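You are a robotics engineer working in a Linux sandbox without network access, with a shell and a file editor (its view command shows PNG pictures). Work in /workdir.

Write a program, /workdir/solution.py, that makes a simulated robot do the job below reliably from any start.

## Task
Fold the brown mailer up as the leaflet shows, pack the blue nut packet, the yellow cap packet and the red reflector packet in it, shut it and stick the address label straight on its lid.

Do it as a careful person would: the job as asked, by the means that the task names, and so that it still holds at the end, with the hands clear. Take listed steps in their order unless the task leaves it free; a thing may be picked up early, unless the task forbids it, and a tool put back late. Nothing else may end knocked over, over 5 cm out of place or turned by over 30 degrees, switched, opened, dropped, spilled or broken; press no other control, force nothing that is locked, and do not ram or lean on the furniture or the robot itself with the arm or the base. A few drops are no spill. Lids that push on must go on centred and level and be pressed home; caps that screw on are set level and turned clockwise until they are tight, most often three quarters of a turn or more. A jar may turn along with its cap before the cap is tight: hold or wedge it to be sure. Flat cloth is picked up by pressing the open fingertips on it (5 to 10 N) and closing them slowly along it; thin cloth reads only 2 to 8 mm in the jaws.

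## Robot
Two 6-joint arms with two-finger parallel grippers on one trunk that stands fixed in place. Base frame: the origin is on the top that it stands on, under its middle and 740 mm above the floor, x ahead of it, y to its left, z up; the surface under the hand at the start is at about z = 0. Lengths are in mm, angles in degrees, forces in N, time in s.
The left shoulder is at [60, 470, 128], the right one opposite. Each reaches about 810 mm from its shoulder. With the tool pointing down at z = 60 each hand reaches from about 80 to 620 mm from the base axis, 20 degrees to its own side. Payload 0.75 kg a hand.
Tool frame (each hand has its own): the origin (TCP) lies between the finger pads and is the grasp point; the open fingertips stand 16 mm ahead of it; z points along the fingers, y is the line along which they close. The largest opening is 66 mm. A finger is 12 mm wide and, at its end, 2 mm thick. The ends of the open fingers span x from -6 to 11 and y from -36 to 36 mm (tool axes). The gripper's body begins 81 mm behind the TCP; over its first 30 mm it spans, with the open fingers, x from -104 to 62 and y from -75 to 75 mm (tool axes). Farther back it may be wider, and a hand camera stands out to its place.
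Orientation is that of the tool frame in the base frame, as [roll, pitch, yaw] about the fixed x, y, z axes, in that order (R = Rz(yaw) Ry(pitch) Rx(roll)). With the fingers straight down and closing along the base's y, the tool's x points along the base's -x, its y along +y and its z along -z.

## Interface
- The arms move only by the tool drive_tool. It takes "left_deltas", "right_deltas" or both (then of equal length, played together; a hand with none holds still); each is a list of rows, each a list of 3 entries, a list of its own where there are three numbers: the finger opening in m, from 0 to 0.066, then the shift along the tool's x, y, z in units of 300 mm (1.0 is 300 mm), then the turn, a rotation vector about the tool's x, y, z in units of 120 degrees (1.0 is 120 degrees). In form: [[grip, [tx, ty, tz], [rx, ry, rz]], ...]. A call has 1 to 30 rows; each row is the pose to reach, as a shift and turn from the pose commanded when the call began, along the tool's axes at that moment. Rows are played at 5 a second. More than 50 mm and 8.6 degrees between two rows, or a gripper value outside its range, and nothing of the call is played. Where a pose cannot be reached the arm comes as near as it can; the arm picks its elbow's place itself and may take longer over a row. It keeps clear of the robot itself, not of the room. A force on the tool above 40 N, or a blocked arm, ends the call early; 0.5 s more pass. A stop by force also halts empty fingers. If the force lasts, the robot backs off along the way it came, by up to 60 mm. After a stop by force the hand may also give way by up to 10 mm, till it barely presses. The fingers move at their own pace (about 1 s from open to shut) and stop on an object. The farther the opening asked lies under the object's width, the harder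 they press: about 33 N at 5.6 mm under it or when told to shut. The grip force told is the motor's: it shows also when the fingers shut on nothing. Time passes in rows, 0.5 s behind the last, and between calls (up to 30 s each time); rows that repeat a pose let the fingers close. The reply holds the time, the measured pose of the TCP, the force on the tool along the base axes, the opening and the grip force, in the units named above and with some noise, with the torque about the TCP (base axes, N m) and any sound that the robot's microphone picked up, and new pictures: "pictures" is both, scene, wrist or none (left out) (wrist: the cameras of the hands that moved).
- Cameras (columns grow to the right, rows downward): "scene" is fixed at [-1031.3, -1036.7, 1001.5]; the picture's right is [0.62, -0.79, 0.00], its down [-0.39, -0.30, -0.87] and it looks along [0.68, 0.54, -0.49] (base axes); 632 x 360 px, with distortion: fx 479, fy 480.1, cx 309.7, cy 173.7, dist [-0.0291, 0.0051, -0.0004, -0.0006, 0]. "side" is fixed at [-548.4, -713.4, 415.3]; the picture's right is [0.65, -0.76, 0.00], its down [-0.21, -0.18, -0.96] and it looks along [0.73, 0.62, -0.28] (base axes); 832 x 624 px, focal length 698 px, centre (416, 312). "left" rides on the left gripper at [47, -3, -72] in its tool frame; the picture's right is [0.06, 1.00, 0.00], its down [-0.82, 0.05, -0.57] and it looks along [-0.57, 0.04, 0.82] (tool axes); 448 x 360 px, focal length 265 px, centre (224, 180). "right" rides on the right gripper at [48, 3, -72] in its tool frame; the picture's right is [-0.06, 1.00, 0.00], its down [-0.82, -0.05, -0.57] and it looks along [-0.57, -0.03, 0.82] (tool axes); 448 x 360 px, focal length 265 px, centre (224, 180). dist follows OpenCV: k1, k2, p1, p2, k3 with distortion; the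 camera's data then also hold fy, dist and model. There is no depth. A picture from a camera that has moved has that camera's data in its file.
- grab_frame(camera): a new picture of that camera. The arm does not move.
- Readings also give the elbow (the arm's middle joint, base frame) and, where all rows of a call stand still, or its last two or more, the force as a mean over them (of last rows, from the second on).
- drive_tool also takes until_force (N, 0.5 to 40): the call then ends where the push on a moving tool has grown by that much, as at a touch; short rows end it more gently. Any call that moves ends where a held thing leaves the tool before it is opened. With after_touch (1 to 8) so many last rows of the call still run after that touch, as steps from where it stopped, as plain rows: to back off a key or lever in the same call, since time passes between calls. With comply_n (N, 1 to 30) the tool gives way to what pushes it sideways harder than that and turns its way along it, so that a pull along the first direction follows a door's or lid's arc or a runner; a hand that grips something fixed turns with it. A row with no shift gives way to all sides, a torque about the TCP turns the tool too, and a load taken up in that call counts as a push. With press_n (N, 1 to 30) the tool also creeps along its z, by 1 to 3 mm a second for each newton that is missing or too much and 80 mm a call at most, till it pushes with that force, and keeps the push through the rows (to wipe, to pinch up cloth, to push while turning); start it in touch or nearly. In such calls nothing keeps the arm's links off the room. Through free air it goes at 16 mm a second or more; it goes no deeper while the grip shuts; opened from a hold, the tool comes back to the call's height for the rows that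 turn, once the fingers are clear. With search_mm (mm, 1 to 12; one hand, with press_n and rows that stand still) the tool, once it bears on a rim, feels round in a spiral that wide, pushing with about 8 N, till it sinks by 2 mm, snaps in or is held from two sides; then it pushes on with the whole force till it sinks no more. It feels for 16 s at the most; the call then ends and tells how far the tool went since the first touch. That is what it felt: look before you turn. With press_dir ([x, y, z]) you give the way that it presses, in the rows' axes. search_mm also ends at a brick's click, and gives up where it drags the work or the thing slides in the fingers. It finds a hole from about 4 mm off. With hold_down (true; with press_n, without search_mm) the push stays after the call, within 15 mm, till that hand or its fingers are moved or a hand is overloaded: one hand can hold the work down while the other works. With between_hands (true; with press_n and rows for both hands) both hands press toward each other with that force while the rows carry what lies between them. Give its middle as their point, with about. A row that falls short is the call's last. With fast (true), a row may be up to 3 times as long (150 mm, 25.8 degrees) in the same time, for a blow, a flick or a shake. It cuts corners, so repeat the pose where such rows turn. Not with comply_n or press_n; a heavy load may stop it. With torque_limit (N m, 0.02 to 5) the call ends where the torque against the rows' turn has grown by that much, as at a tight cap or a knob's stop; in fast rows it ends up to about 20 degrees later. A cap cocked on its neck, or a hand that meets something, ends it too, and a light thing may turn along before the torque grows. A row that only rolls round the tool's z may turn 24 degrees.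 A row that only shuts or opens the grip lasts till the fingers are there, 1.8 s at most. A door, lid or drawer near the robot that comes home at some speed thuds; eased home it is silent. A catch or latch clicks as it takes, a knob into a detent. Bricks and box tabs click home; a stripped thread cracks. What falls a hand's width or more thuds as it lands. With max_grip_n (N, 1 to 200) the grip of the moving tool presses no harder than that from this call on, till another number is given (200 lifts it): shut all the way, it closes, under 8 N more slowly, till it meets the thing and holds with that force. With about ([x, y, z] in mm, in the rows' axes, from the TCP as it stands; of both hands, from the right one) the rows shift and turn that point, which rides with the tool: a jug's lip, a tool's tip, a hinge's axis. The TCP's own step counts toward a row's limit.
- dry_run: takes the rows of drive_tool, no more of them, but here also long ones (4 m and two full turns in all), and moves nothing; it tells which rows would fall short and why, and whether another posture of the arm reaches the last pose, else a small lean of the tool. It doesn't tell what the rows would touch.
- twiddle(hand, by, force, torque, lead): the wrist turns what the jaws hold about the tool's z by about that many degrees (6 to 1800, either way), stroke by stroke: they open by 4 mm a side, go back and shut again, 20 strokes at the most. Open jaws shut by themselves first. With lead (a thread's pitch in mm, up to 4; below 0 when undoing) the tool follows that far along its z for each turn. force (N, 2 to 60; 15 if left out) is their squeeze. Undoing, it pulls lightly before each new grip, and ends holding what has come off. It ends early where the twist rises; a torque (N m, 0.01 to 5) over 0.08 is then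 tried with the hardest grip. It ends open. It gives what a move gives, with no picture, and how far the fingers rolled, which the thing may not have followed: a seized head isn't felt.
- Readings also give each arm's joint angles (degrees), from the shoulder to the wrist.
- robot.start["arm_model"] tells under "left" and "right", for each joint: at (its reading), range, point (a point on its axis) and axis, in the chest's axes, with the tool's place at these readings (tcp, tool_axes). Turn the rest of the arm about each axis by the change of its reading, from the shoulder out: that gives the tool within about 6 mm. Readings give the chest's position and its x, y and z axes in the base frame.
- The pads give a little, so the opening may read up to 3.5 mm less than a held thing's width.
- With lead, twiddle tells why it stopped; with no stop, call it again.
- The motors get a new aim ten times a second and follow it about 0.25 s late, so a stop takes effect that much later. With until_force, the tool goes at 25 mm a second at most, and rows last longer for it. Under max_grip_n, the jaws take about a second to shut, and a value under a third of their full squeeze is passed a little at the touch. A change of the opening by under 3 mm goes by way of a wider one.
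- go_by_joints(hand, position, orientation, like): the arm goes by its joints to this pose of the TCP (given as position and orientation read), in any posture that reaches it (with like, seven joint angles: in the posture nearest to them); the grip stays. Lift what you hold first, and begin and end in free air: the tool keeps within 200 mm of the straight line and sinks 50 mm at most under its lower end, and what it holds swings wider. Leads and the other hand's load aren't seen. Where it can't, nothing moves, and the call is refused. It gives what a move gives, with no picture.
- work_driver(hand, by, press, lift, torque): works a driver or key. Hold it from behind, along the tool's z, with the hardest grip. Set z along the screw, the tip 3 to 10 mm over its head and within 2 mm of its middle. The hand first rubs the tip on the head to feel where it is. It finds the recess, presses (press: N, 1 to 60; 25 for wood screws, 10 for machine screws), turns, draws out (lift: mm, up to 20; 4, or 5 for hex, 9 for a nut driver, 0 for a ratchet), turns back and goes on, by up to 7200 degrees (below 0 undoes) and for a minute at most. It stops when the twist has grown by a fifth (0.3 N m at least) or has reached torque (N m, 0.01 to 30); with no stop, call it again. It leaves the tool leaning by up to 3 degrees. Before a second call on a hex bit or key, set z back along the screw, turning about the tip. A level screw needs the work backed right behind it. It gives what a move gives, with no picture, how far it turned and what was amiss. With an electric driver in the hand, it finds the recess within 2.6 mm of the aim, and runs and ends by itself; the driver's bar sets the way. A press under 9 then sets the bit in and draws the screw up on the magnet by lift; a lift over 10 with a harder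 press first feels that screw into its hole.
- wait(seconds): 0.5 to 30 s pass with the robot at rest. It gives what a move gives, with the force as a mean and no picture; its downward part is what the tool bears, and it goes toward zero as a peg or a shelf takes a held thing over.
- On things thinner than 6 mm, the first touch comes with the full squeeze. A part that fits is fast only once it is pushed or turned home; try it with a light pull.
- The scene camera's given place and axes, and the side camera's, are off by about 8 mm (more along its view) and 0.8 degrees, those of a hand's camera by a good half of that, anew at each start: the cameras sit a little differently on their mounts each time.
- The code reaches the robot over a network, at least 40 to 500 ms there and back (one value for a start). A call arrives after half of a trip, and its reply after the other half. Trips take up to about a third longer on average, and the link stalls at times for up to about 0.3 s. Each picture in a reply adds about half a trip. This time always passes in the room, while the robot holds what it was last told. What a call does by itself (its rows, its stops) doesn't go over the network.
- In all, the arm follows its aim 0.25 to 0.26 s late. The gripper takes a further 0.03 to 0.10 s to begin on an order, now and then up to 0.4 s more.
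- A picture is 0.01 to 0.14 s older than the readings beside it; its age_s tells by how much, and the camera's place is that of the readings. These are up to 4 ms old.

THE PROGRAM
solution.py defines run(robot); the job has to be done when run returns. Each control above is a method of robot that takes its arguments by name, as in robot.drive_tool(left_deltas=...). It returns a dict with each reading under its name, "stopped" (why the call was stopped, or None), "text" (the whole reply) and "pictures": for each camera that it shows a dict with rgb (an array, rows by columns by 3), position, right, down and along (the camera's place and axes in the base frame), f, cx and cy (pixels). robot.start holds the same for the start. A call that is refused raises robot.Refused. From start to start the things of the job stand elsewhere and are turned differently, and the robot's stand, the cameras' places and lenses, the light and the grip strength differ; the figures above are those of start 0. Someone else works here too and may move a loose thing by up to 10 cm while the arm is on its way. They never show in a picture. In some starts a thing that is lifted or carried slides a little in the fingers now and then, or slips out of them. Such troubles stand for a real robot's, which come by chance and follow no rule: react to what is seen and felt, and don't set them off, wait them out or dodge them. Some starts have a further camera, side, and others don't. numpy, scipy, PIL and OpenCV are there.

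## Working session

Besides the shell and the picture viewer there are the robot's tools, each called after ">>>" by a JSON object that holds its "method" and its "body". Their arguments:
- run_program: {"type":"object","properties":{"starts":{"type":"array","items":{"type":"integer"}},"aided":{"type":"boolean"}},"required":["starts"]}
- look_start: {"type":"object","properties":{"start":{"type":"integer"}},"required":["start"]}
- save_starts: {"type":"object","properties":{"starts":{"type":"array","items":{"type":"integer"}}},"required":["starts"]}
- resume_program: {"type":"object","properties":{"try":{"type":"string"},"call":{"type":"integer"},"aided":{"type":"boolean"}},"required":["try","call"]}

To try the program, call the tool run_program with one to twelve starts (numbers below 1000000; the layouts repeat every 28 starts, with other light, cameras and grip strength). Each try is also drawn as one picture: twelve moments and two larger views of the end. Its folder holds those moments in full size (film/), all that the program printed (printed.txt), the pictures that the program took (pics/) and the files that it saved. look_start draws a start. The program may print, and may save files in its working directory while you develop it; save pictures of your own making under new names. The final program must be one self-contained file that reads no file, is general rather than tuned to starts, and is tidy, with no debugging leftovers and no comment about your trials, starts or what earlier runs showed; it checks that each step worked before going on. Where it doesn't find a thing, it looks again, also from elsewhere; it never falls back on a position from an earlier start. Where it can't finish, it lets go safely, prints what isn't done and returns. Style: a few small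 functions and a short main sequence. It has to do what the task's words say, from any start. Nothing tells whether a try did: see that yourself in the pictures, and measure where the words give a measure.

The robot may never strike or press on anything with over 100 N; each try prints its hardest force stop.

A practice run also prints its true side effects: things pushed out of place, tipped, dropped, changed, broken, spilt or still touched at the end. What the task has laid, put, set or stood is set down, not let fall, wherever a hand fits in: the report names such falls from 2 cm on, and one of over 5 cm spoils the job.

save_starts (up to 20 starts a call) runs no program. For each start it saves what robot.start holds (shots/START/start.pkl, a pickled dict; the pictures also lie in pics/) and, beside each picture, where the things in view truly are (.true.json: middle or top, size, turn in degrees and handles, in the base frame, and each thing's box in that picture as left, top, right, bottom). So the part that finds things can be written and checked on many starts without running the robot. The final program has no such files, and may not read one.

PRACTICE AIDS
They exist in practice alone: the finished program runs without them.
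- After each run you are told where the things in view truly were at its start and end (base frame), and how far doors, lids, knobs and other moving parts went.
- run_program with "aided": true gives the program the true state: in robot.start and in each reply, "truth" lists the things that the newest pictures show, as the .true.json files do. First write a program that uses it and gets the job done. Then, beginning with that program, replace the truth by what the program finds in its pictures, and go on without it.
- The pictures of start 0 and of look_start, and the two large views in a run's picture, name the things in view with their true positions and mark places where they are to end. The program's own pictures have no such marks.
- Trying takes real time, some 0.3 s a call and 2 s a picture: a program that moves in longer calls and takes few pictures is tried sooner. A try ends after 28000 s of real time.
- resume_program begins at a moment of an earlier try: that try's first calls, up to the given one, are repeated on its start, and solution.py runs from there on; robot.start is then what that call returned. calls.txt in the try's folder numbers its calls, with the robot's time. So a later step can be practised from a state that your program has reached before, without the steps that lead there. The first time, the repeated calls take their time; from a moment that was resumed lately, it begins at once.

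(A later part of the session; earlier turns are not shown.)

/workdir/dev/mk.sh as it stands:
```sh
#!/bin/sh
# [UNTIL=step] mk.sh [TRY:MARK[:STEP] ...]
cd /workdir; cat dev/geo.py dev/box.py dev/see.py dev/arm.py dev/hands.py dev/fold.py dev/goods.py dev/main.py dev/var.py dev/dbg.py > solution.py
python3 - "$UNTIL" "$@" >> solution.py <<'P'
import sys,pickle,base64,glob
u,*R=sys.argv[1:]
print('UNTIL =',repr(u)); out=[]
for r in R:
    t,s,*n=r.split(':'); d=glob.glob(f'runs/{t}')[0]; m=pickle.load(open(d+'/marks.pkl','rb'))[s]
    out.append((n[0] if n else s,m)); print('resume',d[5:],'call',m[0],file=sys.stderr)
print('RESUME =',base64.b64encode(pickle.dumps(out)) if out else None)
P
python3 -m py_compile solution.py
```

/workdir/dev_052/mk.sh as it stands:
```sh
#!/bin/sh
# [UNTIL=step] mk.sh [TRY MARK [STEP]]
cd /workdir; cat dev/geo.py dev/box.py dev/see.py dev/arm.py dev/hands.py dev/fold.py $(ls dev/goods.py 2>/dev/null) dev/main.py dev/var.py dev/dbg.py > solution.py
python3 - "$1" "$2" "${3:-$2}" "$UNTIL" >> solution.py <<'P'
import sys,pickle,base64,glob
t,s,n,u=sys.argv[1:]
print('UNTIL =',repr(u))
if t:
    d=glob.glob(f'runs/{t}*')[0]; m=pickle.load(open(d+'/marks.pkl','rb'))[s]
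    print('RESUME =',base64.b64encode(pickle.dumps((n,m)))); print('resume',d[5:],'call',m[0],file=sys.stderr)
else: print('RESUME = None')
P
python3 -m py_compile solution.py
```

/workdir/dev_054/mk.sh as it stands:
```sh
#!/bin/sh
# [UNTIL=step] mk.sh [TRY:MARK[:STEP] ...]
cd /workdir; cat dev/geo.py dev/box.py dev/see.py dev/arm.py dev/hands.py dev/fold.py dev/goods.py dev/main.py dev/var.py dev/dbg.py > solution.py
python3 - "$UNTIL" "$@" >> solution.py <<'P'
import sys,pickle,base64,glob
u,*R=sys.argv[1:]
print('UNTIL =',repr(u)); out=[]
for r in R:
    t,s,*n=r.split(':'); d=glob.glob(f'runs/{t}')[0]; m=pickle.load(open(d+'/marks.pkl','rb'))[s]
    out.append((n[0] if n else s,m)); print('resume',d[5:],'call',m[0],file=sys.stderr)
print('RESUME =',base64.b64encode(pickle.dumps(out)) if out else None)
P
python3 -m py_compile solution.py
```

```bash
cd /workdir; cat dev/fold.py
```

```text
# ---------------------------------------------------------------- folding

ROLLING_PLACE = (213, 165, 0)           # where both hands reach the right wall
SURVEY = {'left': ((270, 100, 250, 60), (170, 340, 330, 90), (260, 380, 240, 15), (160, 350, 340, 165), (175, 160, 250, -165)),
          'right': ((310, -130, 240, 75), (180, -90, 330, 165), (260, -20, 270, 110), (215, 50, 320, -45))}


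def tour(rig, box):
    """Pictures of the blank from all round, by both hands; the last of each shows the fingers nearly shut."""
    views = []
    for arm in rig.arms:
        watch(rig, box, arm)
    for arm in rig.arms:
        for *eye, heading in SURVEY[arm.side]:
            travel(rig, arm, looking(arm, eye, apply(box.pose, (60, 0, 0)), heading), grip=OPEN, over=0)
            views += rig.views(arm)
        watch(rig, box, arm)
        rig.grip(arm, 12)
        views += rig.views(arm)
        rig.grip(arm, OPEN)
    return views


def survey(rig, box):
    """Finds the flat blank, and learns from it where the hands truly are."""
    views = [rig.scene()]
    for _ in range(4):
        box.place[:] = 110, 150, 0
        search(box, views, 180, 80)
        views = tour(rig, box)
        calibrate(rig.arms, box, views)
        found = support(box, views)[1] > .8
        for arm in rig.arms:
            if not found:
                arm.stand[:] = arm.offsets[:] = arm.seat[:] = 0
            arm.aim = arm.aim._replace(pose=arm.pose)
        if found:
            return
    raise Trouble('the flat mailer is not to be seen')


def lever(rig, arm, crease, length, s, top, tilt, squeeze):
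    """One finger presses beside a flat flap's crease, the other takes its edge, and the hand rolls. Tells how far."""
    def span(tilt, gap, z=2.5):
        return crease @ hand((-3.5, 0, z), 180, tilt, finger=s * gap / 2, roll=90 - 90 * s)
    gap, lifted = length + 3, 0
    rig.go(arm, span(tilt, length + 7, 14), span(tilt, length + 7, 8), mm=12, free=True)
    arm.bearing = 20 * s
    rig.go(arm, span(tilt, length + 7), (span(tilt, length + 7), -16 * UP), mm=3)
    bear(rig, arm, 22)
    try:
        rig.go(arm, *[span(tilt, gap)] * 6, grip=length - 14, max_grip_n=squeeze)
        bear(rig, arm, 22)
        for tilt in (-10, -22, -35, -top):
            rig.go(arm, span(tilt, gap), degrees=2)
            if arm.gap < length - 4:
                break
            lifted = -tilt
            bear(rig, arm, 22, 1)
        rig.go(arm, (span(tilt / 2, gap), -10 * UP), degrees=3)
    except Stopped:
        pass
    rig.go(arm, (span(tilt / 2, OPEN, 9), 0 * UP), *[span(tilt / 2, OPEN, 9)] * 2, span(tilt / 2, OPEN, 50), grip=OPEN, max_grip_n=200)
    arm.bearing = 0
    return lifted


def prise(rig, box, name, crease, length, s, top):
    """Breaks a flat flap's crease, so that its edge stands off the table."""
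    for tilt, squeeze in ((2.8, 8), (3.6, 10), (3.4, 8), (2.8, 11), (4.2, 9), (2.2, 8)):
        approach(rig, box, rig.left, crease @ hand((-3.5, 0, 22), 180, 2.8, finger=s * (length + 7) / 2, roll=90 - 90 * s),
                 grip=length + 7, over=40 if apart(rig.left.goal, box.pose @ crease) < 90 else 120)
        lifted = lever(rig, rig.left, box.pose @ crease, length, s, top, tilt, squeeze)
        box.expect(10, **{name: max(sprung(lifted + 3), box.angles[name])})
        if not look(rig, box):
            inspect(rig, box)
        if box.angles[name] > (12 if lifted > 30 else 17):
            return
    if box.angles[name] < 12:
        raise Trouble(f'the {name} flap would not lift')


def in_plane(point, inward, s):
    """The tool in a flat panel's plane, its fingertips at point."""
    return hand((*point, CARD / 2), inward, 90, roll=90 - 90 * s)


def local(box, panel, **angles):
    return inv(box.pose) @ box.frame(panel, **angles)


def drag(rig, box, place):
    """Each hand presses its fingertips on the flat blank, and together they draw it to a place."""
    def hold(arm, at):
        point, heading, tilt = ((50, 60, CARD), 110, 0) if arm is rig.left else ((150, -85, CARD), 85, 30)
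        return hand(apply(planar(*at), point), heading, tilt)

    def pull(arm, path):
        spots = [hold(arm, at) for at in path]
        return [(B, 7.5 * unit(B[:3, 3] - A[:3, 3]) - 13 * UP) for A, B in zip(spots, spots[1:])]
    for slack in (1, 1, 1.3, 1.6, 2, 2, 2.2):
        if np.all(np.abs(box.place - place) < np.array([10, 8, 3.5]) * slack):
            return
        for arm in rig.arms:
            press(rig, arm, hold(arm, box.place), 11)
        path = np.linspace(box.place, place, int(np.max(np.abs(box.place - place) / (6, 6, 2))) + 3)
        box.place[:] = place
        rig.move({arm: pull(arm, path) for arm in rig.arms})
        let_up(rig, *rig.arms, mm=60)
        watch(rig, box, rig.right)
        if not look(rig, box):
            inspect(rig, box)
    raise Trouble('the blank would not slide')


def front_wall(rig, box):
    """Lifts the front wall where its ears pass the robot's post and shoulder, and folds it far over: it springs back."""
    arm, grasp, clear = rig.left, in_plane((-100.5, 45), 0, 1), np.array([92, 200, 0])

    def at(angle, place=clear):
        return planar(*place) @ local(box, 'front', front=angle) @ grasp
    if box.angles['front'] < 30:
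        drag(rig, box, (88, 211, 2))
        prise(rig, box, 'front', planar(-56.5, 45, 180), 59, 1, 38)
    first = max(box.angles['front'], 36)
    pinch(rig, box, arm, local(box, 'front', front=first) @ grasp, 44, 30, 90, check=first > 36, side=(-28, 0, 3) if first < 50 else None)
    aside, box.place[:] = box.place - clear, clear
    box.expect(15, front=55)
    rig.go(arm, *[at(a, clear + aside * max(1 - (a - first) / 40, 0)) for a in steps(first, 130, 5)], push=-3 * UP)
    box.expect(8, front=83, left_front_ear=-8, right_front_ear=-8)
    with suppress(Stopped):
        rig.go(arm, (at(136), -9 * UP), (at(150), -13 * UP), degrees=3)
        for _ in range(6):
            if arm.pose[2, 3] > at(149)[2, 3]:
                rig.go(arm, push=arm.aim.push - UP * min(34 - arm.force[2], 7))
    box.place[:] = 52, 205, 0
    rig.go(arm, (at(135), -4 * UP), *[at(a) for a in steps(130, 86, 6)])
    rig.go(arm, at(86, box.place), mm=8, degrees=2)
    release(rig, arm, 40, 25)


def back_wall(rig, box):
    """Draws the tuck flap over the base, which folds the back wall, while the other hand holds the blank down."""
    arm, grasp = rig.left, in_plane((252, -10), 180, -1)

    def at(back, lid, tuck):
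        return box.frame('tuck', back=back, lid=lid, tuck=tuck) @ grasp
    if box.angles['back'] < 10 and box.angles['tuck'] < 16:
        prise(rig, box, 'tuck', planar(225, 0, 0), 52, -1, 45)
    press(rig, rig.right, box.pose @ hand((25, -172, CARD), 120, 33), 25)
    first = box.angles['back']
    lift = [at(a, np.interp(a, (0, 30), (0, 12)), np.interp(a, (0, 40, 110, 140), (56, 30, 10, 5))) for a in steps(first, 144, 4)]
    pinch(rig, box, arm, inv(box.pose) @ lift[0], 52, 30, 90 + 2 * first, check=False, side=None if first > 10 else (20, 0, 5))
    box.expect(8, back=74, tuck=20, left_back_ear=-4, right_back_ear=-4)
    box.angles['lid'] = 3
    rig.go(arm, *lift, *[lift[-1]] * 2, mm=15)
    rig.go(arm, *[at(a, np.interp(a, (78, 144), (2, 12)), np.interp(a, (78, 144), (20, 5))) for a in steps(144, 78, 5)])
    release(rig, arm, 35, 25)
    let_up(rig, rig.right, mm=120)


def grab_front(rig, box, check=True):
    pose = local(box, 'front') @ in_plane((-89, 72), -20, 1)
    return pinch(rig, box, rig.left, pose, 36, check=check)


def grab_back(rig, box, check=True):
    """Pinches the back wall's end of the lid, from the left."""
    box.angles['back'] = max(box.angles['back'], 70)
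    return pinch(rig, box, rig.left, local(box, 'back') @ aimed((103, 76, CARD / 2), (.42, 1, 0), (1, 0, 0)), 56, 80, check=check)


def grab_side(rig, box, arm, x=-15, lean=0., check=True):
    """Pinches the finished side wall on the hand's own side."""
    pose = aimed((x, SIGN[arm.side] * 94.6, 32 + 25 * lean), (-lean, 0, 1), (-1, 0, 0))
    return pinch(rig, box, arm, pose, 34, 50, 130, check)


# For each small flap the strokes that fold it: (its angle, the hand's lean outward, its lean inward, its roll, its lift).
STROKES = {
    'right_back_ear': [[(0, .9, -.1, -14, 0), (30, .9, 0, -14, 0), (60, .9, .28, -14, 0), (90, .75, .55, -14, 0), (166, .5, .8, -14, 0)]],
    'right_front_ear': [[(0, .35, 0, -20, 6), (60, .5, .17, 0, 0), (164, .5, .42, 0, 0)]],
    'left_back_ear': [[(0, 1, -.35, 20, 0), (75, 1.1, .35, -25, 0)],
                      [(15, .35, 1, 55, 14), (60, .25, .9, 75, 12), (100, .2, .8, 95, 6), (168, .3, .9, 100, 0)]],
    'left_front_ear': [[(0, .3, 0, -50, 6), (80, .4, -.12, -70, 0), (120, .4, -.05, -80, 0), (160, .3, .2, -90, 0)]],
    'left_wing': [[(48, .6, .2, 0, 0), (85, .55, .5, 0, 0), (170, .6, 1.25, 65, 0)]],
    'right_wing': [[(48, .6, .2, 10, 0), (85, .6, .5, 20, 0), (170, .8, 1.25, 75, 0)]]}


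def sprung(angle):
    """Where a flap comes to rest that was folded to this angle."""
    return max(.545 * (angle - 8), 0)


def stroke_pose(box, flap, stroke, angle, off=3.):
    parent, crease, _, _ = PANELS[flap]
    W, (along, r) = box.frame(parent), {'front': (-78.5, 40), 'back': (78.5, 40), 'lid': (162, 37)}[parent]
    out, up, inward = W[:3, 1] * np.sign(crease[1]), W[:3, 0] * np.sign(along), W[:3, 2]
    angles, *columns = np.array(stroke).T
    lean_out, lean_in, roll, lift = (np.interp(angle, angles, c) for c in columns)
    a, roll = np.radians([angle, roll])
    tip = (apply(W, (along, crease[1], CARD / 2)) + out * (r * np.cos(a) + off * np.sin(a))
           + inward * (r * np.sin(a) - off * np.cos(a)) + up * lift)
    return aimed(tip, up + out * lean_out + inward * lean_in, inward * np.sin(roll) - out * np.cos(roll))


def fold_flap(rig, box, arm, flap):
    """Pushes an ear or a wing round with the fingertips, so far that it springs back to square."""
    for stroke in STROKES[flap][-1 if box.angles[flap] > 30 else 0:]:
        def at(angle, off=3.):
            return stroke_pose(box, flap, stroke, angle, off)
        first, top = stroke[0][0] or min(box.angles[flap], 0), stroke[-1][0]
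        outside = back(at(first, 24), 50) if first > 0 else shift(*box.way(0, SIGN[arm.side] * 25, 40)) @ at(first, 26)
        travel(rig, arm, outside, grip=0, over=85)
        rig.go(arm, at(first, np.interp(first, (15, 48), (21, 0))), free=True)
        box.expect(12, **{flap: sprung(top)})
        rig.go(arm, *[at(a) for a in steps(first, top, 6)], mm=8)
        rig.go(arm, *[at(a) for a in steps(top, sprung(top) - 18, 10)], back(at(sprung(top) - 18, 8), 50), mm=12)


def ears(rig, box, arm):
    holder = rig.other(arm)
    if arm is rig.right:
        held = slide(rig, box, holder, grab_front(rig, box), (228, 194, 0))
    else:
        held = slide(rig, box, holder, grab_side(rig, box, holder), (224, 54, 0))
    for wall in ('back', 'front'):
        if box.angles[f'{arm.side}_{wall}_ear'] < 72:
            fold_flap(rig, box, arm, f'{arm.side}_{wall}_ear')
    if arm is rig.right:
        stand_up(rig, box, 'front', slide(rig, box, holder, held, ROLLING_PLACE))
    release(rig, holder)


def side_hand(box, s, tip, tilt, finger, roll=0):
    """The hand over a side wall, closing across it; finger: how far outward of its middle the fingertip at tip is."""
    return aimed(tip, UP + box.way(0, s, 0) * np.tan(np.radians(tilt)), (box.pose @ turn('z', roll))[:3, 0] * -1, finger * -s)


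def rolling(box, s, angle, tilt=35., finger=33., roll=0):
    """The hand whose fingertip pushes the side flap, for the sum of the flap's three angles."""
    outer, over = min(angle, 90), max(angle - 90, 0)
    side, top = SIDES[s < 0], min(over / 2, 66)
    F = box.frame(side + '_inner', **{side + '_outer': outer, side + '_top': top, side + '_inner': over - top})
    return side_hand(box, s, apply(F, (-15, s * np.interp(angle, (90, 170, 270), (200, 207, 190)), -1)), tilt, finger, roll)


def raise_side(rig, box, arm, held):
    """The holder tips the mailer, so that a finger gets under the side flap and stands it up."""
    holder, s = rig.other(arm), SIGN[arm.side]
    edge, roll = (221, 0) if s < 0 else (-100, 25)

    def tipped(share):
        return box.pose @ turn('x', s * share * np.degrees(np.arcsin(68 / (221 + abs(edge)))), (0, edge, 0))

    def at(angle):
        return rolling(box, s, angle, roll=np.interp(angle, (35, 92), (roll, 0)))
    aside, hook = shift(*box.way(0, 34, 0)), side_hand(box, s, apply(tipped(1), (-15, s * 199, -26)), 35, 33, roll)
    rig.go(holder, (holder.goal, 0 * UP), (aside if s < 0 else np.eye(4)) @ tipped(1) @ held, degrees=1.5, mm=6)
    travel(rig, arm, hook if s < 0 else aside @ hook, grip=OPEN, over=160)
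    rig.move({holder: [tipped(1) @ held], arm: [hook]}, mm=8)
    shares = np.linspace(.1, 1, 10)
    rig.move({holder: [tipped(1 - t) @ held for t in shares], arm: [blend(hook, at(35), t) for t in shares]})
    rig.go(holder, push=-8 * UP)
    box.expect(15, **{arm.side + '_outer': 40})
    rig.go(arm, *[at(a) for a in steps(35, 92, 5)], mm=10)


def astride_side(box, s, tilt, gap, y=99.5, z=35.):
    """The hand across a side wall, the outer fingertip at y, z."""
    return side_hand(box, s, apply(box.pose, (-15, s * y, z)), tilt, gap / 2)


# The stages of closing a roll: the hand's tilt, its opening, and the height of the fingertip behind the wall.
ROLL = ((33, 52, 49), (22, 52, 42), (14, 44, 39), (5, 36, 37), (-4, 20, 35))


def roll_over(rig, box, arm):
    """Pushes the standing side flap over the ears, and changes fingers on it."""
    s = SIGN[arm.side]
    rig.go(arm, *[rolling(box, s, a, np.interp(a, (90, 150), (35, 40))) for a in steps(92, 150, 5)], mm=10)
    rig.go(arm, *[(rolling(box, s, 150, 40, g / 2), None, g) for g in steps(OPEN, 0, 9)])
    rig.go(arm, rolling(box, s, 150, 18, 0), *[(rolling(box, s, 150, 18, -g / 2), None, g) for g in steps(0, OPEN, 9)])
    rig.go(arm, astride_side(box, s, 26, OPEN, 114, 53), *[(astride_side(box, s, t, g, 48 + g, z), None, g)
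                                                           for t, g, z in ((29, 60, 51), (31, 56, 50), ROLL[0])], mm=4)


def gather(rig, box, arm):
    """Takes a roll that has sprung open between the fingers, and stands it up again."""
    s = SIGN[arm.side]
    travel(rig, arm, astride_side(box, s, 28, OPEN, 160, 85), grip=OPEN, over=160)
    rig.go(arm, astride_side(box, s, 28, OPEN, 160, 42), astride_side(box, s, 28, OPEN, 140, 40), mm=6)
    rig.go(arm, astride_side(box, s, 30, 52, 124, 44), astride_side(box, s, *ROLL[0][:2], 96.5, ROLL[0][2]), grip=52, mm=5)


def close_roll(rig, box, arm, y):
    """One fingertip backs the wall at y while the other turns the flap down inside it; then they squeeze the two together."""
    s = SIGN[arm.side]
    for first, last in zip(ROLL, ROLL[1:]):
        stages = [(tilt, 4 * round(gap / 4), z) for tilt, gap, z in np.linspace(first, last, 5)[1:]]
        with suppress(Slipped):
            rig.go(arm, *[(astride_side(box, s, tilt, gap, y, z), None, gap) for tilt, gap, z in stages])
    rig.go(arm, *[(astride_side(box, s, -5, 16), -3 * UP)] * 4, grip=0, max_grip_n=22)
    if not 6.5 < arm.gap < 24:
        raise Trouble('the roll has not gone down inside the ears')


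def lean(rig, box, arm, tilt, z=38., push=0., squeeze=22, degrees=3.):
    """Tilts the hand that squeezes a roll, and slides it to the height z."""
    with suppress(Slipped):
        rig.go(arm, (astride_side(box, SIGN[arm.side], tilt, arm.gap, 99, z), -push * UP), grip=0, degrees=degrees, mm=5, max_grip_n=squeeze)


def work_in(rig, box, arm, clicks, strokes=2):
    """Strokes the squeezed roll down till its tabs click in. Leaning out first lifts tabs that drag on the base."""
    for stroke in range(strokes):
        tilt = 2
        for _ in range(4):
            if arm.gap < (9.7 if tilt < 12 else 11.8):
                break
            for tilt in (-3, 3, 12)[tilt < 12:]:
                lean(rig, box, arm, tilt, 40)
        lean(rig, box, arm, tilt, 40, 27, 16)
        for share in np.linspace(.25, 1, 4):
            lean(rig, box, arm, tilt * (1 - share) + share, 40 - 22 * share, 27, 16, .4)
        lean(rig, box, arm, -4, 18, 20, 25, 2)
        lean(rig, box, arm, 2, 18, 10, 8)
        if rig.clicks >= clicks + 2:
            return True
        lean(rig, box, arm, 2, 38, -5, 5)
        lean(rig, box, arm, 2)
    return False


def press_home(rig, box, arm, clicks):
    """Lets go of the rolled wall and, unless its tabs have clicked in, presses on its top."""
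    s, T, y = SIGN[arm.side], arm.goal, apply(inv(box.pose) @ arm.pose, TIP)[1]

    def over(height, tilt=4):
        return side_hand(box, s, apply(box.pose, (-15, y - s * 1.5, 63 + height)), tilt, 0)
    rig.go(arm, *[(T, None, 20)] * 3, (T, 0 * UP, 26), over(10), over(45, 12), max_grip_n=200)
    if rig.clicks < clicks + 2:
        rig.go(arm, *[over(45, 12)] * 3, over(14), grip=0, free=True)
        rig.go(arm, over(0), (over(0), -22 * UP), over(0), mm=3)
        rig.go(arm, (over(0), 0 * UP), over(5), over(45, 12))
    if rig.clicks >= clicks + 2:
        box.locked.add(arm.side)
        box.expect(3, front=91, back=85, **{arm.side + '_' + name: angle for name, angle in
                                             (('front_ear', 90), ('back_ear', 90), ('outer', 90), ('top', 83), ('inner', 97))})


def stand_up(rig, box, wall, held, slack=0.):
    """The left hand turns the front or back wall that it holds upright, to its stop, and then slack mm back from it."""
    arm, (_, crease, axis, _), out = rig.left, PANELS[wall], box.way(1, 0, 0)
    rig.go(arm, (box.pose @ turn(axis, 92 - box.angles[wall], (*crease, CARD / 2)) @ held, -6 * UP), degrees=3)
    wanted, lag = out @ arm.pose[:3, 3] + slack, out @ (arm.pose - arm.goal)[:3, 3]
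    for _ in range(6 if slack else 0):
        short = wanted - out @ arm.pose[:3, 3]
        if abs(short) < 1:
            break
        rig.go(arm, shift(*out * (short + lag)) @ arm.goal, mm=3)
        lag = 0
    box.expect(5, **{wall: 84})


def side_wall(rig, box, arm, held, meanwhile=lambda: None):
    """Rolls a side wall up and in."""
    fresh = box.angles[arm.side + '_outer'] < 25
    if fresh:
        raise_side(rig, box, arm, held)
    meanwhile()
    box.expect(15, **{arm.side + '_outer': 51, arm.side + '_top': 42, arm.side + '_inner': 55})
    (roll_over if fresh else gather)(rig, box, arm)
    close_roll(rig, box, arm, 100 if fresh else 97)


def right_wall(rig, box):
    """The roll only goes home between walls that lean neither out nor in, so the left hand stands up whichever does."""
    holder, arm, clicks = *rig.arms, rig.clicks
    if np.any(np.abs(box.place - ROLLING_PLACE) > (18, 15, 7)):
        stand_up(rig, box, 'front', slide(rig, box, holder, grab_front(rig, box), ROLLING_PLACE))
        release(rig, holder)
    held = grab_back(rig, box)
    side_wall(rig, box, arm, held, lambda: stand_up(rig, box, 'back', held, 4.7))
    if not work_in(rig, box, arm, clicks):
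        release(rig, holder, 80)
        stand_up(rig, box, 'front', grab_front(rig, box, check=False))
        work_in(rig, box, arm, clicks)
    press_home(rig, box, arm, clicks)
    release(rig, holder, 80)


def left_wall(rig, box):
    arm, holder, clicks = *rig.arms, rig.clicks
    side_wall(rig, box, arm, slide(rig, box, holder, grab_side(rig, box, holder), (240, 62, 8)))
    work_in(rig, box, arm, clicks, 3)
    press_home(rig, box, arm, clicks)
    if 'left' in box.locked:
        rig.go(arm, shift(-30, 60, 0) @ arm.goal)
        slide(rig, box, holder, inv(box.pose) @ holder.goal, (228, 54, 0))
    release(rig, holder)


def wing(rig, box, arm):
    """Breaks a wing's crease in a pinch (a push would bend the lid instead), then pushes it round."""
    holder, s, flap = rig.other(arm), SIGN[arm.side], arm.side + '_wing'

    def at(angle):
        return local(box, flap, **{flap: angle}) @ aimed((187, s * 117, CARD / 2), (1, s * .55, 0), (0, -s, 0))
    grab_side(rig, box, holder, *((-24, .4) if s > 0 else ()))
    rig.go(holder, push=-10 * UP)
    box.unsure['lid'] = 3
    inspect(rig, box, arm)
    if box.angles[flap] < 50:
        first = box.angles[flap]
        pinch(rig, box, arm, at(first), 30, 50, 230, check=False)
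        box.expect(12, **{flap: sprung(110)})
        rig.go(arm, *[box.pose @ at(a) for a in (*steps(first, 110, 5), *steps(110, 61, 6))])
        release(rig, arm, 45, 20)
        rig.go(arm, shift(*box.way(0, s * 40, 0)) @ arm.goal)
    fold_flap(rig, box, arm, flap)
    rig.go(arm, shift(*box.way(-30, s * 40, 0)) @ arm.goal)
    release(rig, holder)
    rig.go(holder, shift(*box.way(-30, -s * 60, 0)) @ holder.goal)


def tuck(rig, box):
    """Bends the tuck flap, and by it the lid, so that the lid leans over the box."""
    arm, holder = rig.arms

    def at(lid, angle):
        return box.frame('tuck', lid=lid, tuck=angle) @ in_plane((250, 35), 210, -1)
    grab_side(rig, box, holder, -24, .4)
    rig.go(holder, push=-10 * UP)
    inspect(rig, box, arm)
    lid, first = box.angles['lid'], box.angles['tuck']
    pinch(rig, box, arm, inv(box.pose) @ at(lid, first), 44, 55, check=False)
    box.expect(10, tuck=54)
    rig.go(arm, *[at(lid, a) for a in (*steps(first, 105, 5), *steps(105, 45, 6))])
    release(rig, holder)
    rig.go(holder, shift(*box.way(-30, -60, 0)) @ holder.goal)
    watch(rig, box, holder)
    box.expect(10, lid=26)
    rig.go(arm, *[(at(a, 45), -7 * UP) for a in steps(lid, 55, 2.5)])
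    rig.go(arm, *[(at(a, 56), 0 * UP) for a in steps(50, 33, 4)])
    release(rig, arm, 95, 24)


def shut(rig, box):
    """With the right hand behind the box, one finger steers the tuck flap in, and the other presses the lid down."""
    arm, stop = rig.arms

    def astride(tip, finger, gap):
        return aimed(tip, box.way(-.27, 0, 1), box.way(0, -1, 0), finger * gap / 2)

    def closing(a):
        share = np.interp(a, (lid, level - 38), (0, 1))
        tip = apply(box.frame('tuck', lid=a, tuck=angle + (120 - angle) * share), (261, 0, 0))
        return astride(tip, -1, 44), box.way(6, 0, -2) * share
    lid, angle, level = box.angles['lid'], box.angles['tuck'], 180 - box.angles['back']
    behind = box.pose @ aimed((60, 0, 45), (.75, -.6, 1), (0, 1, 0))
    travel(rig, stop, shift(*box.way(20, -20, 50)) @ behind, grip=0, over=250)
    rig.go(stop, shift(*box.way(10, 0, 0)) @ behind, behind, mm=15)
    travel(rig, arm, shift(0, 0, 30) @ closing(lid)[0], grip=44, over=230)
    rig.go(arm, closing(lid)[0], mm=10)
    box.expect(15, lid=45, tuck=50)
    path = [closing(a) for a in steps(lid, level - 38, 2)]
    rig.move({arm: path, stop: [(behind, box.way(-3, 0, 0) * t) for t in np.linspace(0, 1, len(path))]})
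    rig.go(arm, *[closing(a) for a in steps(level - 38, level - 21, 2)])
    rear = apply(arm.goal, TIP + (0, 22, 0))
    rig.move({arm: [(astride(rear, 1, g), -2 * UP, g) for g in steps(44, OPEN, 4)], stop: [(behind, 0 * UP)]})
    spot = apply(inv(box.frame('lid', lid=level - 21)), rear) * (1, 1, 0)
    rig.go(arm, *[astride(apply(box.frame('lid', lid=a), spot), 1, OPEN) for a in steps(level - 21, level, 2)])
    rig.go(arm, push=-10 * UP)
    box.expect(15, lid=92, tuck=86, back=88)
    let_up(rig, arm, mm=90)
    rig.go(stop, shift(*box.way(20, -20, 120)) @ stop.goal)
```

```bash
cd /workdir; cat dev/goods.py dev/dbg.py
```

```text
# ---------------------------------------------------------------- packing and labelling

LID_TOP = 61.


def peer(rig, arm, target, height=290):
    """A picture of a spot, from above."""
    out = unit(np.subtract(target, SHOULDER[arm.side]) * (1, 1, 0))
    travel(rig, arm, looking(arm, target + height * (UP - .4 * out), target, np.degrees(np.arctan2(out[1], out[0]))), grip=OPEN, over=170)
    return rig.views(arm)[0]


def locate(rig, thing, level, spots):
    for x, y in spots:
        if spot(thing, peer(rig, rig.right, (x, y, level), 330 - level), level):
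            return
    raise Trouble(f'the {thing.name} is not to be seen')


def packed(box, packet):
    """Whether a packet lies in the mailer, out of the way of the wings and the tuck flap."""
    corners = apply(inv(box.pose) @ packet.pose, packet.corners)
    return np.all((corners > (-49, -85, -9)) & (corners < (60, 85, 45)))


def packet_grasp(packet):
    """The tool across a packet, leaning away from the robot's post and from the label."""
    packet.place[3] = (packet.place[3] + 60) % 180 - 60
    aside = packet.pose[:2, 1] @ (-.09, -.11)
    return aimed((3, 0, -9), (.2, aside, 1), (1, 0, 0))


def take_packet(rig, box, packet):
    """Gives the tool's pose in the packet's frame, or None if it lies in the mailer already."""
    arm, seen = rig.right, False
    for _ in range(5):
        if not seen:
            locate(rig, packet, 28, ((90, -190), (130, -50), (box.place[0] - 20, box.place[1]), (30, -250), (240, -200)))
        if packed(box, packet):
            return None
        held = packet_grasp(packet)
        travel(rig, arm, shift(0, 0, 60) @ packet.pose @ held, grip=packet.size[1] + 15, over=170)
        seen = follow(packet, rig.views(arm)[0])
        if seen and apart(shift(0, 0, 60) @ packet.pose @ held, arm.goal) < 12:
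            rig.go(arm, shift(0, 0, 22) @ packet.pose @ held, mm=15, free=True)
            rig.go(arm, packet.pose @ held, mm=10)
            rig.grip(arm, 0, 6, max_grip_n=18)
            if abs(arm.gap - packet.size[1]) > 6:
                raise Trouble(f'the fingers have missed the {packet.name}')
            return held
    raise Trouble(f'the {packet.name} does not stay in place')


def pack(rig, box, packet, s):
    """Lays a packet in the mailer's middle, or, tipped so that the fingers clear the wall, at the side s."""
    arm, width = rig.right, packet.size[1]

    def lying(tip):
        return (box.pose @ shift(3, s * (78 - width), CARD + .5) @ turn('x', tip * s)
                @ shift(0, s * width / 2, packet.size[2]) @ turn('z', 180))

    def doors():
        return [shift(*box.way(x, y * s, z)) @ lying(14) @ held for x, y, z in ((-25, -8, 92), (-5, -6, 70))]
    held = take_packet(rig, box, packet)
    if held is None:
        return
    rig.go(arm, shift(0, 0, 30) @ arm.goal, mm=15)
    travel(rig, arm, doors()[0], over=130, gently=True)
    if not look(rig, box, rig.left):
        inspect(rig, box, rig.left)
    rig.go(arm, *doors(), shift(0, 0, 12) @ lying(14) @ held, free=True, mm=20)
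    rig.go(arm, lying(14) @ held, mm=4)
    rig.go(arm, *[arm.goal] * 4, back(arm.goal, 20), *doors()[::-1], grip=width + 7, max_grip_n=200)
    packet.put(lying(0))
    if not follow(packet, rig.views(arm)[0]):
        locate(rig, packet, 19, [box.place[:2] + (-20, y) for y in (30 * s, 60 * s + 20)])


def label_hand(pitch, x=-26., z=0.):
    """The tool pinching the label's near end, in the frame of the label as it lies flat."""
    return aimed((x, 0, z), (-np.cos(np.radians(pitch)), 0, np.sin(np.radians(pitch))), (0, 1, 0))


def take_label(rig, label):
    """Pinches the end that stands out from the feeder, and peels the label off. Gives the hand's turn away from the post."""
    arm = rig.right
    locate(rig, label, 87, ((220, -200), (180, -130), (250, -270)))
    if not follow(label, peer(rig, arm, label.place[:3].copy(), 170), (8, 8, 3, 8, .01)):
        raise Trouble('the label is not clearly seen')
    label.place[3] = (label.place[3] + 90) % 180 - 90
    askew = turn('y', np.interp(label.place[1], (-190, -150), (0, -12)), TIP)
    grasp = label.pose @ label_hand(20) @ askew
    travel(rig, arm, back(grasp, 45), grip=30, over=190)
    rig.go(arm, back(grasp, 32), free=True)
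    rig.go(arm, grasp, mm=10)
    rig.grip(arm, 0, 5)
    rig.go(arm, *[label.pose @ label_hand(20, x - 26, z) @ askew for x, z in ((1, 8), (4, 20), (9, 35), (12, 60))], mm=4)
    rig.go(arm, label.pose @ label_hand(31, 50, 80) @ askew, mm=15)
    return askew


def over_lid(rig, box):
    """The left hand's view from straight above the label's place."""
    eye, target = apply(box.pose, [(35, 66, 278), (12, -18, LID_TOP)])
    travel(rig, rig.left, looking(rig.left, eye, target, -80), grip=OPEN, over=200)
    return rig.views(rig.left)[0]


def regrip(rig, box, label, askew):
    """The tool's turn and shift on the label, as the other hand's camera sees them."""
    hinge = label_hand(-6, 0)
    label.frame, label.place[:] = rig.right.pose @ inv(hinge @ askew), (26, 0, 0, 0, 0)
    if not follow(label, over_lid(rig, box), (5, 5, 1, 8, 3), (22, 14, 8, 5, 3)):
        raise Trouble('the label is not in the fingers')
    x, y, _, yaw, _ = label.place
    return inv(hinge) @ inv(planar(x, y, yaw) @ shift(-26, 0, 0)) @ hinge @ askew


def thumb(x, y, z=0.):
    return aimed((x, y, z), (.3, .35, 1), (0, 1, 0))


def make_room(rig, box):
    """Draws the shut mailer away from the robot's post, which the hand with the label has to pass."""
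    for _ in range(3):
        if box.place[0] > 262:
            return
        press(rig, rig.left, box.pose @ thumb(0, 0, LID_TOP), 9)
        box.place[0] = 275
        rig.go(rig.left, (rig.left.goal, (4, 0, -9)), box.pose @ thumb(0, 0, LID_TOP), mm=5)
        let_up(rig, rig.left)
        inspect(rig, box)


def stick_label(rig, box, label):
    """Sets the label's far end on the lid, rolls the rest down, lets go of it and dabs it flat."""
    helper, arm = rig.arms
    make_room(rig, box)
    askew = take_label(rig, label)
    if not look(rig, box, helper):
        inspect(rig, box, helper)
    spot_on_lid = box.pose @ shift(2, -18, LID_TOP)
    travel(rig, arm, spot_on_lid @ label_hand(31, -14, 58) @ askew, over=170, gently=True)
    askew = regrip(rig, box, label, askew)
    way_down = ((31, -13.5, 50), (31, -13.5, 40), (32, -19, 31), (34, -23.5, 21), (37, -26.5, 12), (40, -28, 6))
    path = [spot_on_lid @ label_hand(*at) @ askew for at in way_down]
    rig.go(arm, path[0], free=True, mm=10)
    rig.go(arm, *path[1:], mm=3)
    press(rig, helper, spot_on_lid @ thumb(22, 0), 8, over=200)
    rig.go(arm, *[(shift(*box.way(.32 * gap, 0, .38 * gap)) @ path[-1], None, gap) for gap in (4, 8, 8)])
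    rig.go(arm, *[shift(*box.way(*way)) @ arm.goal for way in ((-8, 0, 0), (-20, 0, 3))], mm=3)
    rig.go(arm, shift(*box.way(0, -60, 50)) @ arm.goal, shift(*box.way(40, -170, 90)) @ arm.goal)
    let_up(rig, helper, mm=12)
    for x, y in ((8, 0), (-6, 0), (-20, 0), (-34, 0), (-33, 20), (-33, -20), (0, -20), (0, 20), (35, 20), (35, 0), (35, -20)):
        lifted, down = (spot_on_lid @ thumb(x, y, z) for z in (11, 0))
        rig.go(helper, lifted, down, (down, -6 * UP), (down, 0 * UP), lifted, mm=8)
    check_label(rig, box, label)


def check_label(rig, box, label):
    """Finds the label on the lid; its place is then given in the mailer's frame."""
    view = over_lid(rig, box)
    track(box, [view])
    label.frame, label.place[:] = box.pose, (2, -18, LID_TOP, 0, 0)
    if not follow(label, view, (8, 8, 1, 8, .01), (22, 14, 8, 5, 3)):
        label.frame = np.eye(4)
        raise Trouble('the label is not on the lid')


def labelled(label):
    x, y, _, yaw, _ = label.place
    return abs(x - 2) < 15 and abs(y + 18) < 15 and abs(yaw) < 6 and not np.allclose(label.frame, np.eye(4))

# ======== development overlay
import pickle, base64, inspect as _insp, time as _time
np.set_printoptions(precision=1, suppress=True, linewidth=170)
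LOG = open('log.txt', 'w'); LOOKS = []
def log(*a): print(*a, file=LOG, flush=True)
def arr(v, d=0): return '[' + ' '.join(f'{x:.{d}f}' for x in v).replace('-0 ', '0 ') + ']'
def short(k): return k.replace('left_', 'L').replace('right_', 'R').replace('_', '')
class Dev:
    truth = {}; old = {}; rig = None; box = None
    def __init__(s, robot, n): s.r, s.n, s.start = robot, n, robot.start; s.note(robot.start)
    def note(s, r):
        Dev.now = {t['name'].replace('brown mailer ', '').replace('brown mailer', 'base').replace('wall top', 'top').replace(' wall', '').replace('lid wing', 'wing').replace(' flap', '').replace(' ', '_'): t for t in r.get('truth', [])}
        Dev.truth.update(Dev.now); Dev.reply = r
    def __getattr__(s, k):
        def f(**a):
            s.n += 1; r = getattr(s.r, k)(**a); s.note(r)
            if r.get('heard'): log('SOUND', s.n, r['heard'])
            if r.get('stopped'): log('STOP', s.n, r['stopped'][:130]); 'held thing' in r['stopped'] or print('STOP', s.n, where(), r['stopped'][:110])
            return r
        return f
def where():
    fr = [f.function + ':' + str(f.lineno) for f in _insp.stack(0) if f.function not in ('go', 'move', 'play', 'f', 'where', 'state', '<lambda>', 'grip', '_play', '_look', 'attempt', 'run', '_track') and 'solution' in f.filename]
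    return '<'.join([fr[0]] + [x.split(':')[0] for x in fr[1:3]]) if fr else ''
def true_place():
    m = Dev.truth['base']; return np.array([*m['centre'][:2], (m['yaw'] + 180) % 180 - 90])
def true_angles(): return {k: t['now'] for k, t in Dev.truth.items() if 'now' in t}
def state(arms):
    known = 'base' in Dev.truth
    B = planar(*true_place()) if known else Dev.box.pose
    s = f"{Dev.rig.robot.n} {where()} t={Dev.reply.get('clock', 0):.0f}" + (f" box={arr(true_place())}t{Dev.truth['base']['tilt']}" if known else '')
    for a in arms: s += f" {a.side[0].upper()}{arr(apply(inv(B) @ a.pose, TIP))} e{arr(a.pose[:3, 3] - a.goal[:3, 3])} F{arr(a.force)} g={a.gap}"
    ch = {k: round(v) for k, v in true_angles().items() if abs(v - Dev.old.get(k, 0)) > 1.5}; Dev.old.update(ch)
    if any(apart(a.pose, a.goal) > 30 for a in arms): log('TEXT', [l[:200] for l in Dev.reply['text'].split('\n') if not re.match('clock|left_|right_|chest|truth', l)][:3], *[arr(a.q) for a in arms])
    w = where()
    if known and any(k in w for k in ('work_in', 'press_home', 'close_roll', 'roll_over', 'gather', 'stand_up', 'lean')):
        A = true_angles(); sd = 'left' if 'right' in Dev.box.locked else 'right'; o, t, i = (A[sd + k] for k in ('_outer', '_top', '_inner')); c = np.radians(np.cumsum([o, t, i])); L = np.array([59, 6.7, 60.1])
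        ch = {k: v for k, v in ch.items() if k not in (sd + '_outer', sd + '_top', sd + '_inner', 'front', 'back')}
        s += f" o{o} t{t} i{i} tab({98 + L @ np.cos(c):.2f},{1.5 + L @ np.sin(c):.2f}) f{A['front']} b{A['back']}"
    log(s, ' '.join(f'{short(k)}={v}' for k, v in sorted(ch.items())))
_play0, _view0, _look0, _track0 = Rig.play, Rig.views, look, track
def _play(s, tracks, pictures='none', **o):
    try: return _play0(s, tracks, pictures, **o)
    finally: pictures == 'none' and state(tracks)
def _view(s, *arms):
    vs = _view0(s, *arms)
    for v in vs:
        p = dict(Dev.reply['pictures'][v.arm.side]); p['rgb'] = cv2.imencode('.png', p['rgb'])[1]; Dev.views.append((p, v.arm.side, v.q, v.gap, s.robot.n))
    return vs
Dev.views = []
def keep(kind, prior=None):
    LOOKS.append(dict(kind=kind, where=where(), n=Dev.rig.robot.n, views=Dev.views, prior=prior, cal={a.side: (a.offsets.copy(), a.seat.copy(), a.mount, a.white, a.stand.copy()) for a in Dev.rig.arms}, truth=pickle.loads(pickle.dumps(Dev.truth)), fresh=list(Dev.now)))
    Dev.views = []
    with open('looks.pkl', 'ab') as f: pickle.dump(LOOKS.pop(), f)
def _track(box, views):
    ok = _track0(box, views); Dev.sup.append('%d/%.2f' % ok); return ok
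def _look(rig, box, *arms):
    if Dev.views: keep('other')
    prior = pickle.loads(pickle.dumps(box.__dict__)); Dev.sup = []; t = _time.process_time()
    ok = _look0(rig, box, *arms); keep('look', prior)
    s = f"{rig.robot.n} LOOK {where()} {''.join(a.side[0] for a in arms or rig.arms)} {'ok' if ok else 'BAD'} {' '.join(Dev.sup)} {_time.process_time() - t:.1f}s"
    if 'base' in Dev.truth:
        tr = true_angles(); s += f" err={arr(box.place - true_place(), 1)} " + ' '.join(f'{short(k)}={v:.0f}({tr[k]:.0f})' for k, v in box.angles.items() if k in tr and abs(v - tr[k]) > 3)
    else: s += f" {arr(box.place, 1)} " + ' '.join(f'{short(k)}={v:.0f}' for k, v in box.angles.items() if k in box.unsure and abs(v - Dev.old.get(k, 0)) > 2); Dev.old.update(box.angles)
    log(s)
    if not ok: print(s)
    return ok
Rig.play, Rig.views, look, track = _play, _view, _look, _track
_follow0 = follow
def follow(thing, view, *a):
    prior = pickle.loads(pickle.dumps(thing.__dict__)); ok = _follow0(thing, view, *a); t = Dev.now.get(thing.name.replace(' ', '_')); keep('follow', prior)
    yaw = np.degrees(np.arctan2(thing.pose[1, 0], thing.pose[0, 0]))
    log(Dev.rig.robot.n, 'FOLLOW', where(), thing.name[:3], ok, arr(thing.place, 1), t and 'err=' + arr(np.r_[thing.pose[:3, 3] - (0, 0, thing.size[2] / 2) - t['centre'], (yaw - t['yaw'] + 45) % 90 - 45], 1) + f" tilt {t['tilt']}")
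    return ok
def run(robot):
    marks, first = {}, None
    start = robot.start
    if RESUME:
        first, (n, arms, boxd, clicks) = min(pickle.loads(base64.b64decode(RESUME)), key=lambda m: sum(np.abs(a['q'] - read_joints(start, a['side'])).sum() for a in m[1][1]))
        start['pictures'] = {a['side']: dict(rgb=np.zeros((9, 9, 3)), position=(0, 0, 0), right=(1, 0, 0), down=(0, 1, 0), along=(0, 0, 1)) for a in arms}
    Dev.rig = rig = Rig(Dev(robot, n if RESUME else 0)); Dev.box = box = Box()
    if RESUME:
        box.__dict__.update(boxd); rig.clicks = clicks
        for a, d in zip(rig.arms, arms): a.__dict__.update(d); a.aim = Aim(*d['aim'])
    else:
        try: survey(rig, box)
        except Trouble as t: print('SURVEY', t); keep('survey'); return
        keep('survey'); log('cal', *[arr(v, 1) for a in rig.arms for v in (a.offsets, a.stand[:5])], arr(box.place - true_place(), 1) if 'base' in Dev.truth else '')
    if not RESUME and EXTRA: EXTRA(rig, box); keep('extra')
    done = []
    try:
        for name, do, ok in plan(rig, box):
            if first and name != first: continue
            first = None
            marks[name] = pickle.loads(pickle.dumps((rig.robot.n, [{**a.__dict__, 'aim': tuple(a.aim)} for a in rig.arms], box.__dict__, rig.clicks)))
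            pickle.dump(marks, open('marks.pkl', 'wb')); log('==', name, rig.robot.n)
            if name == UNTIL: break
            if not attempt(rig, box, name, do, ok): print('FAILED', name); assert 'packet' in name, name
            done.append(name)
    except Trouble as t: print('GAVE UP', name, t)
    except AssertionError: pass
    if Dev.views: keep('other')
    print('done', len(done), done[-1:], 'cpu', round(_time.process_time()))
```

```bash
cd /workdir; sh dev/mk.sh; time python3 dev/dry.py 0,5,17 2>&1 | grep -v "lown=-[0-9@]*$" | tail -40
```

```text
travel:835<watch:876<tour:942 lown=-15@17 LR:motor/bracket=14@17
lever:974<prise:998<front_wall:1049 L:f-/table=-1@0
bear:844<lever:975<prise:998 L:f-/table=-1@0 L:f+/table=0@0
lever:977<prise:998<front_wall:1049 L:f-/table=-1@0
travel:835<watch:876<inspect:884 lown=-26@0 R:cam/tuck=5@0 rq5hi=0@0
lever:974<prise:998<back_wall:1074 L:f+/table=0@0
lever:977<prise:998<back_wall:1074 L:f+/table=0@0
travel:835<approach:893<pinch:905 lown=-54@0 R:cam/tuck=5@0 L:cam/tuck=5@0
travel:835<raise_side:1185<side_wall:1295 lown=-47@0 R:rail/feeder=7@5 R:f+/feeder=9@5
take_packet:1450<pack:1468 R:f+/board=3@0 R:f-/board=2@17 rown=-8@0
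take_packet:1451<pack:1468 R:f+/board=4@0 R:f-/board=3@5 rown=-8@0
pack:1476 R:f-/base=4@0 R:f+/base=3@0 R:f-/left_inner=4@17
pack:1477 R:f+/right_inner=4@0 R:f-/base=2@0 R:f+/base=3@0 R:f-/left_top=4@5 R:f-/left_inner=3@0
travel:835<take_packet:1446<pack:1468 rown=-8@0
take_packet:1449<pack:1468 rown=-8@0
pack:1471 rown=-8@0
travel:835<pack:1472 rown=-8@0
fold_flap:1142<wing:1346 LR:bracket/rail=13@0
fold_flap:1143<wing:1346 LR:bracket/rail=13@0
tuck:1364 LR:bracket/rail=12@0
take_label:1500<stick_label:1543 R:f+/feeder=9@0 R:f-/feeder=8@5
take_label:1501<stick_label:1543 R:f-/feeder=8@5 R:f+/feeder=9@5
fold_flap:1140<ears:1154 R:rail/leaflet=8@5
raise_side:1186<side_wall:1295<right_wall:1309 R:rail/feeder=7@5 R:f+/feeder=9@5
raise_side:1188<side_wall:1295<right_wall:1309 R:rail/feeder=9@5
calls 370 sim s 827 pics 90
real	0m37.571s
user	0m37.586s
sys	0m0.159s
```

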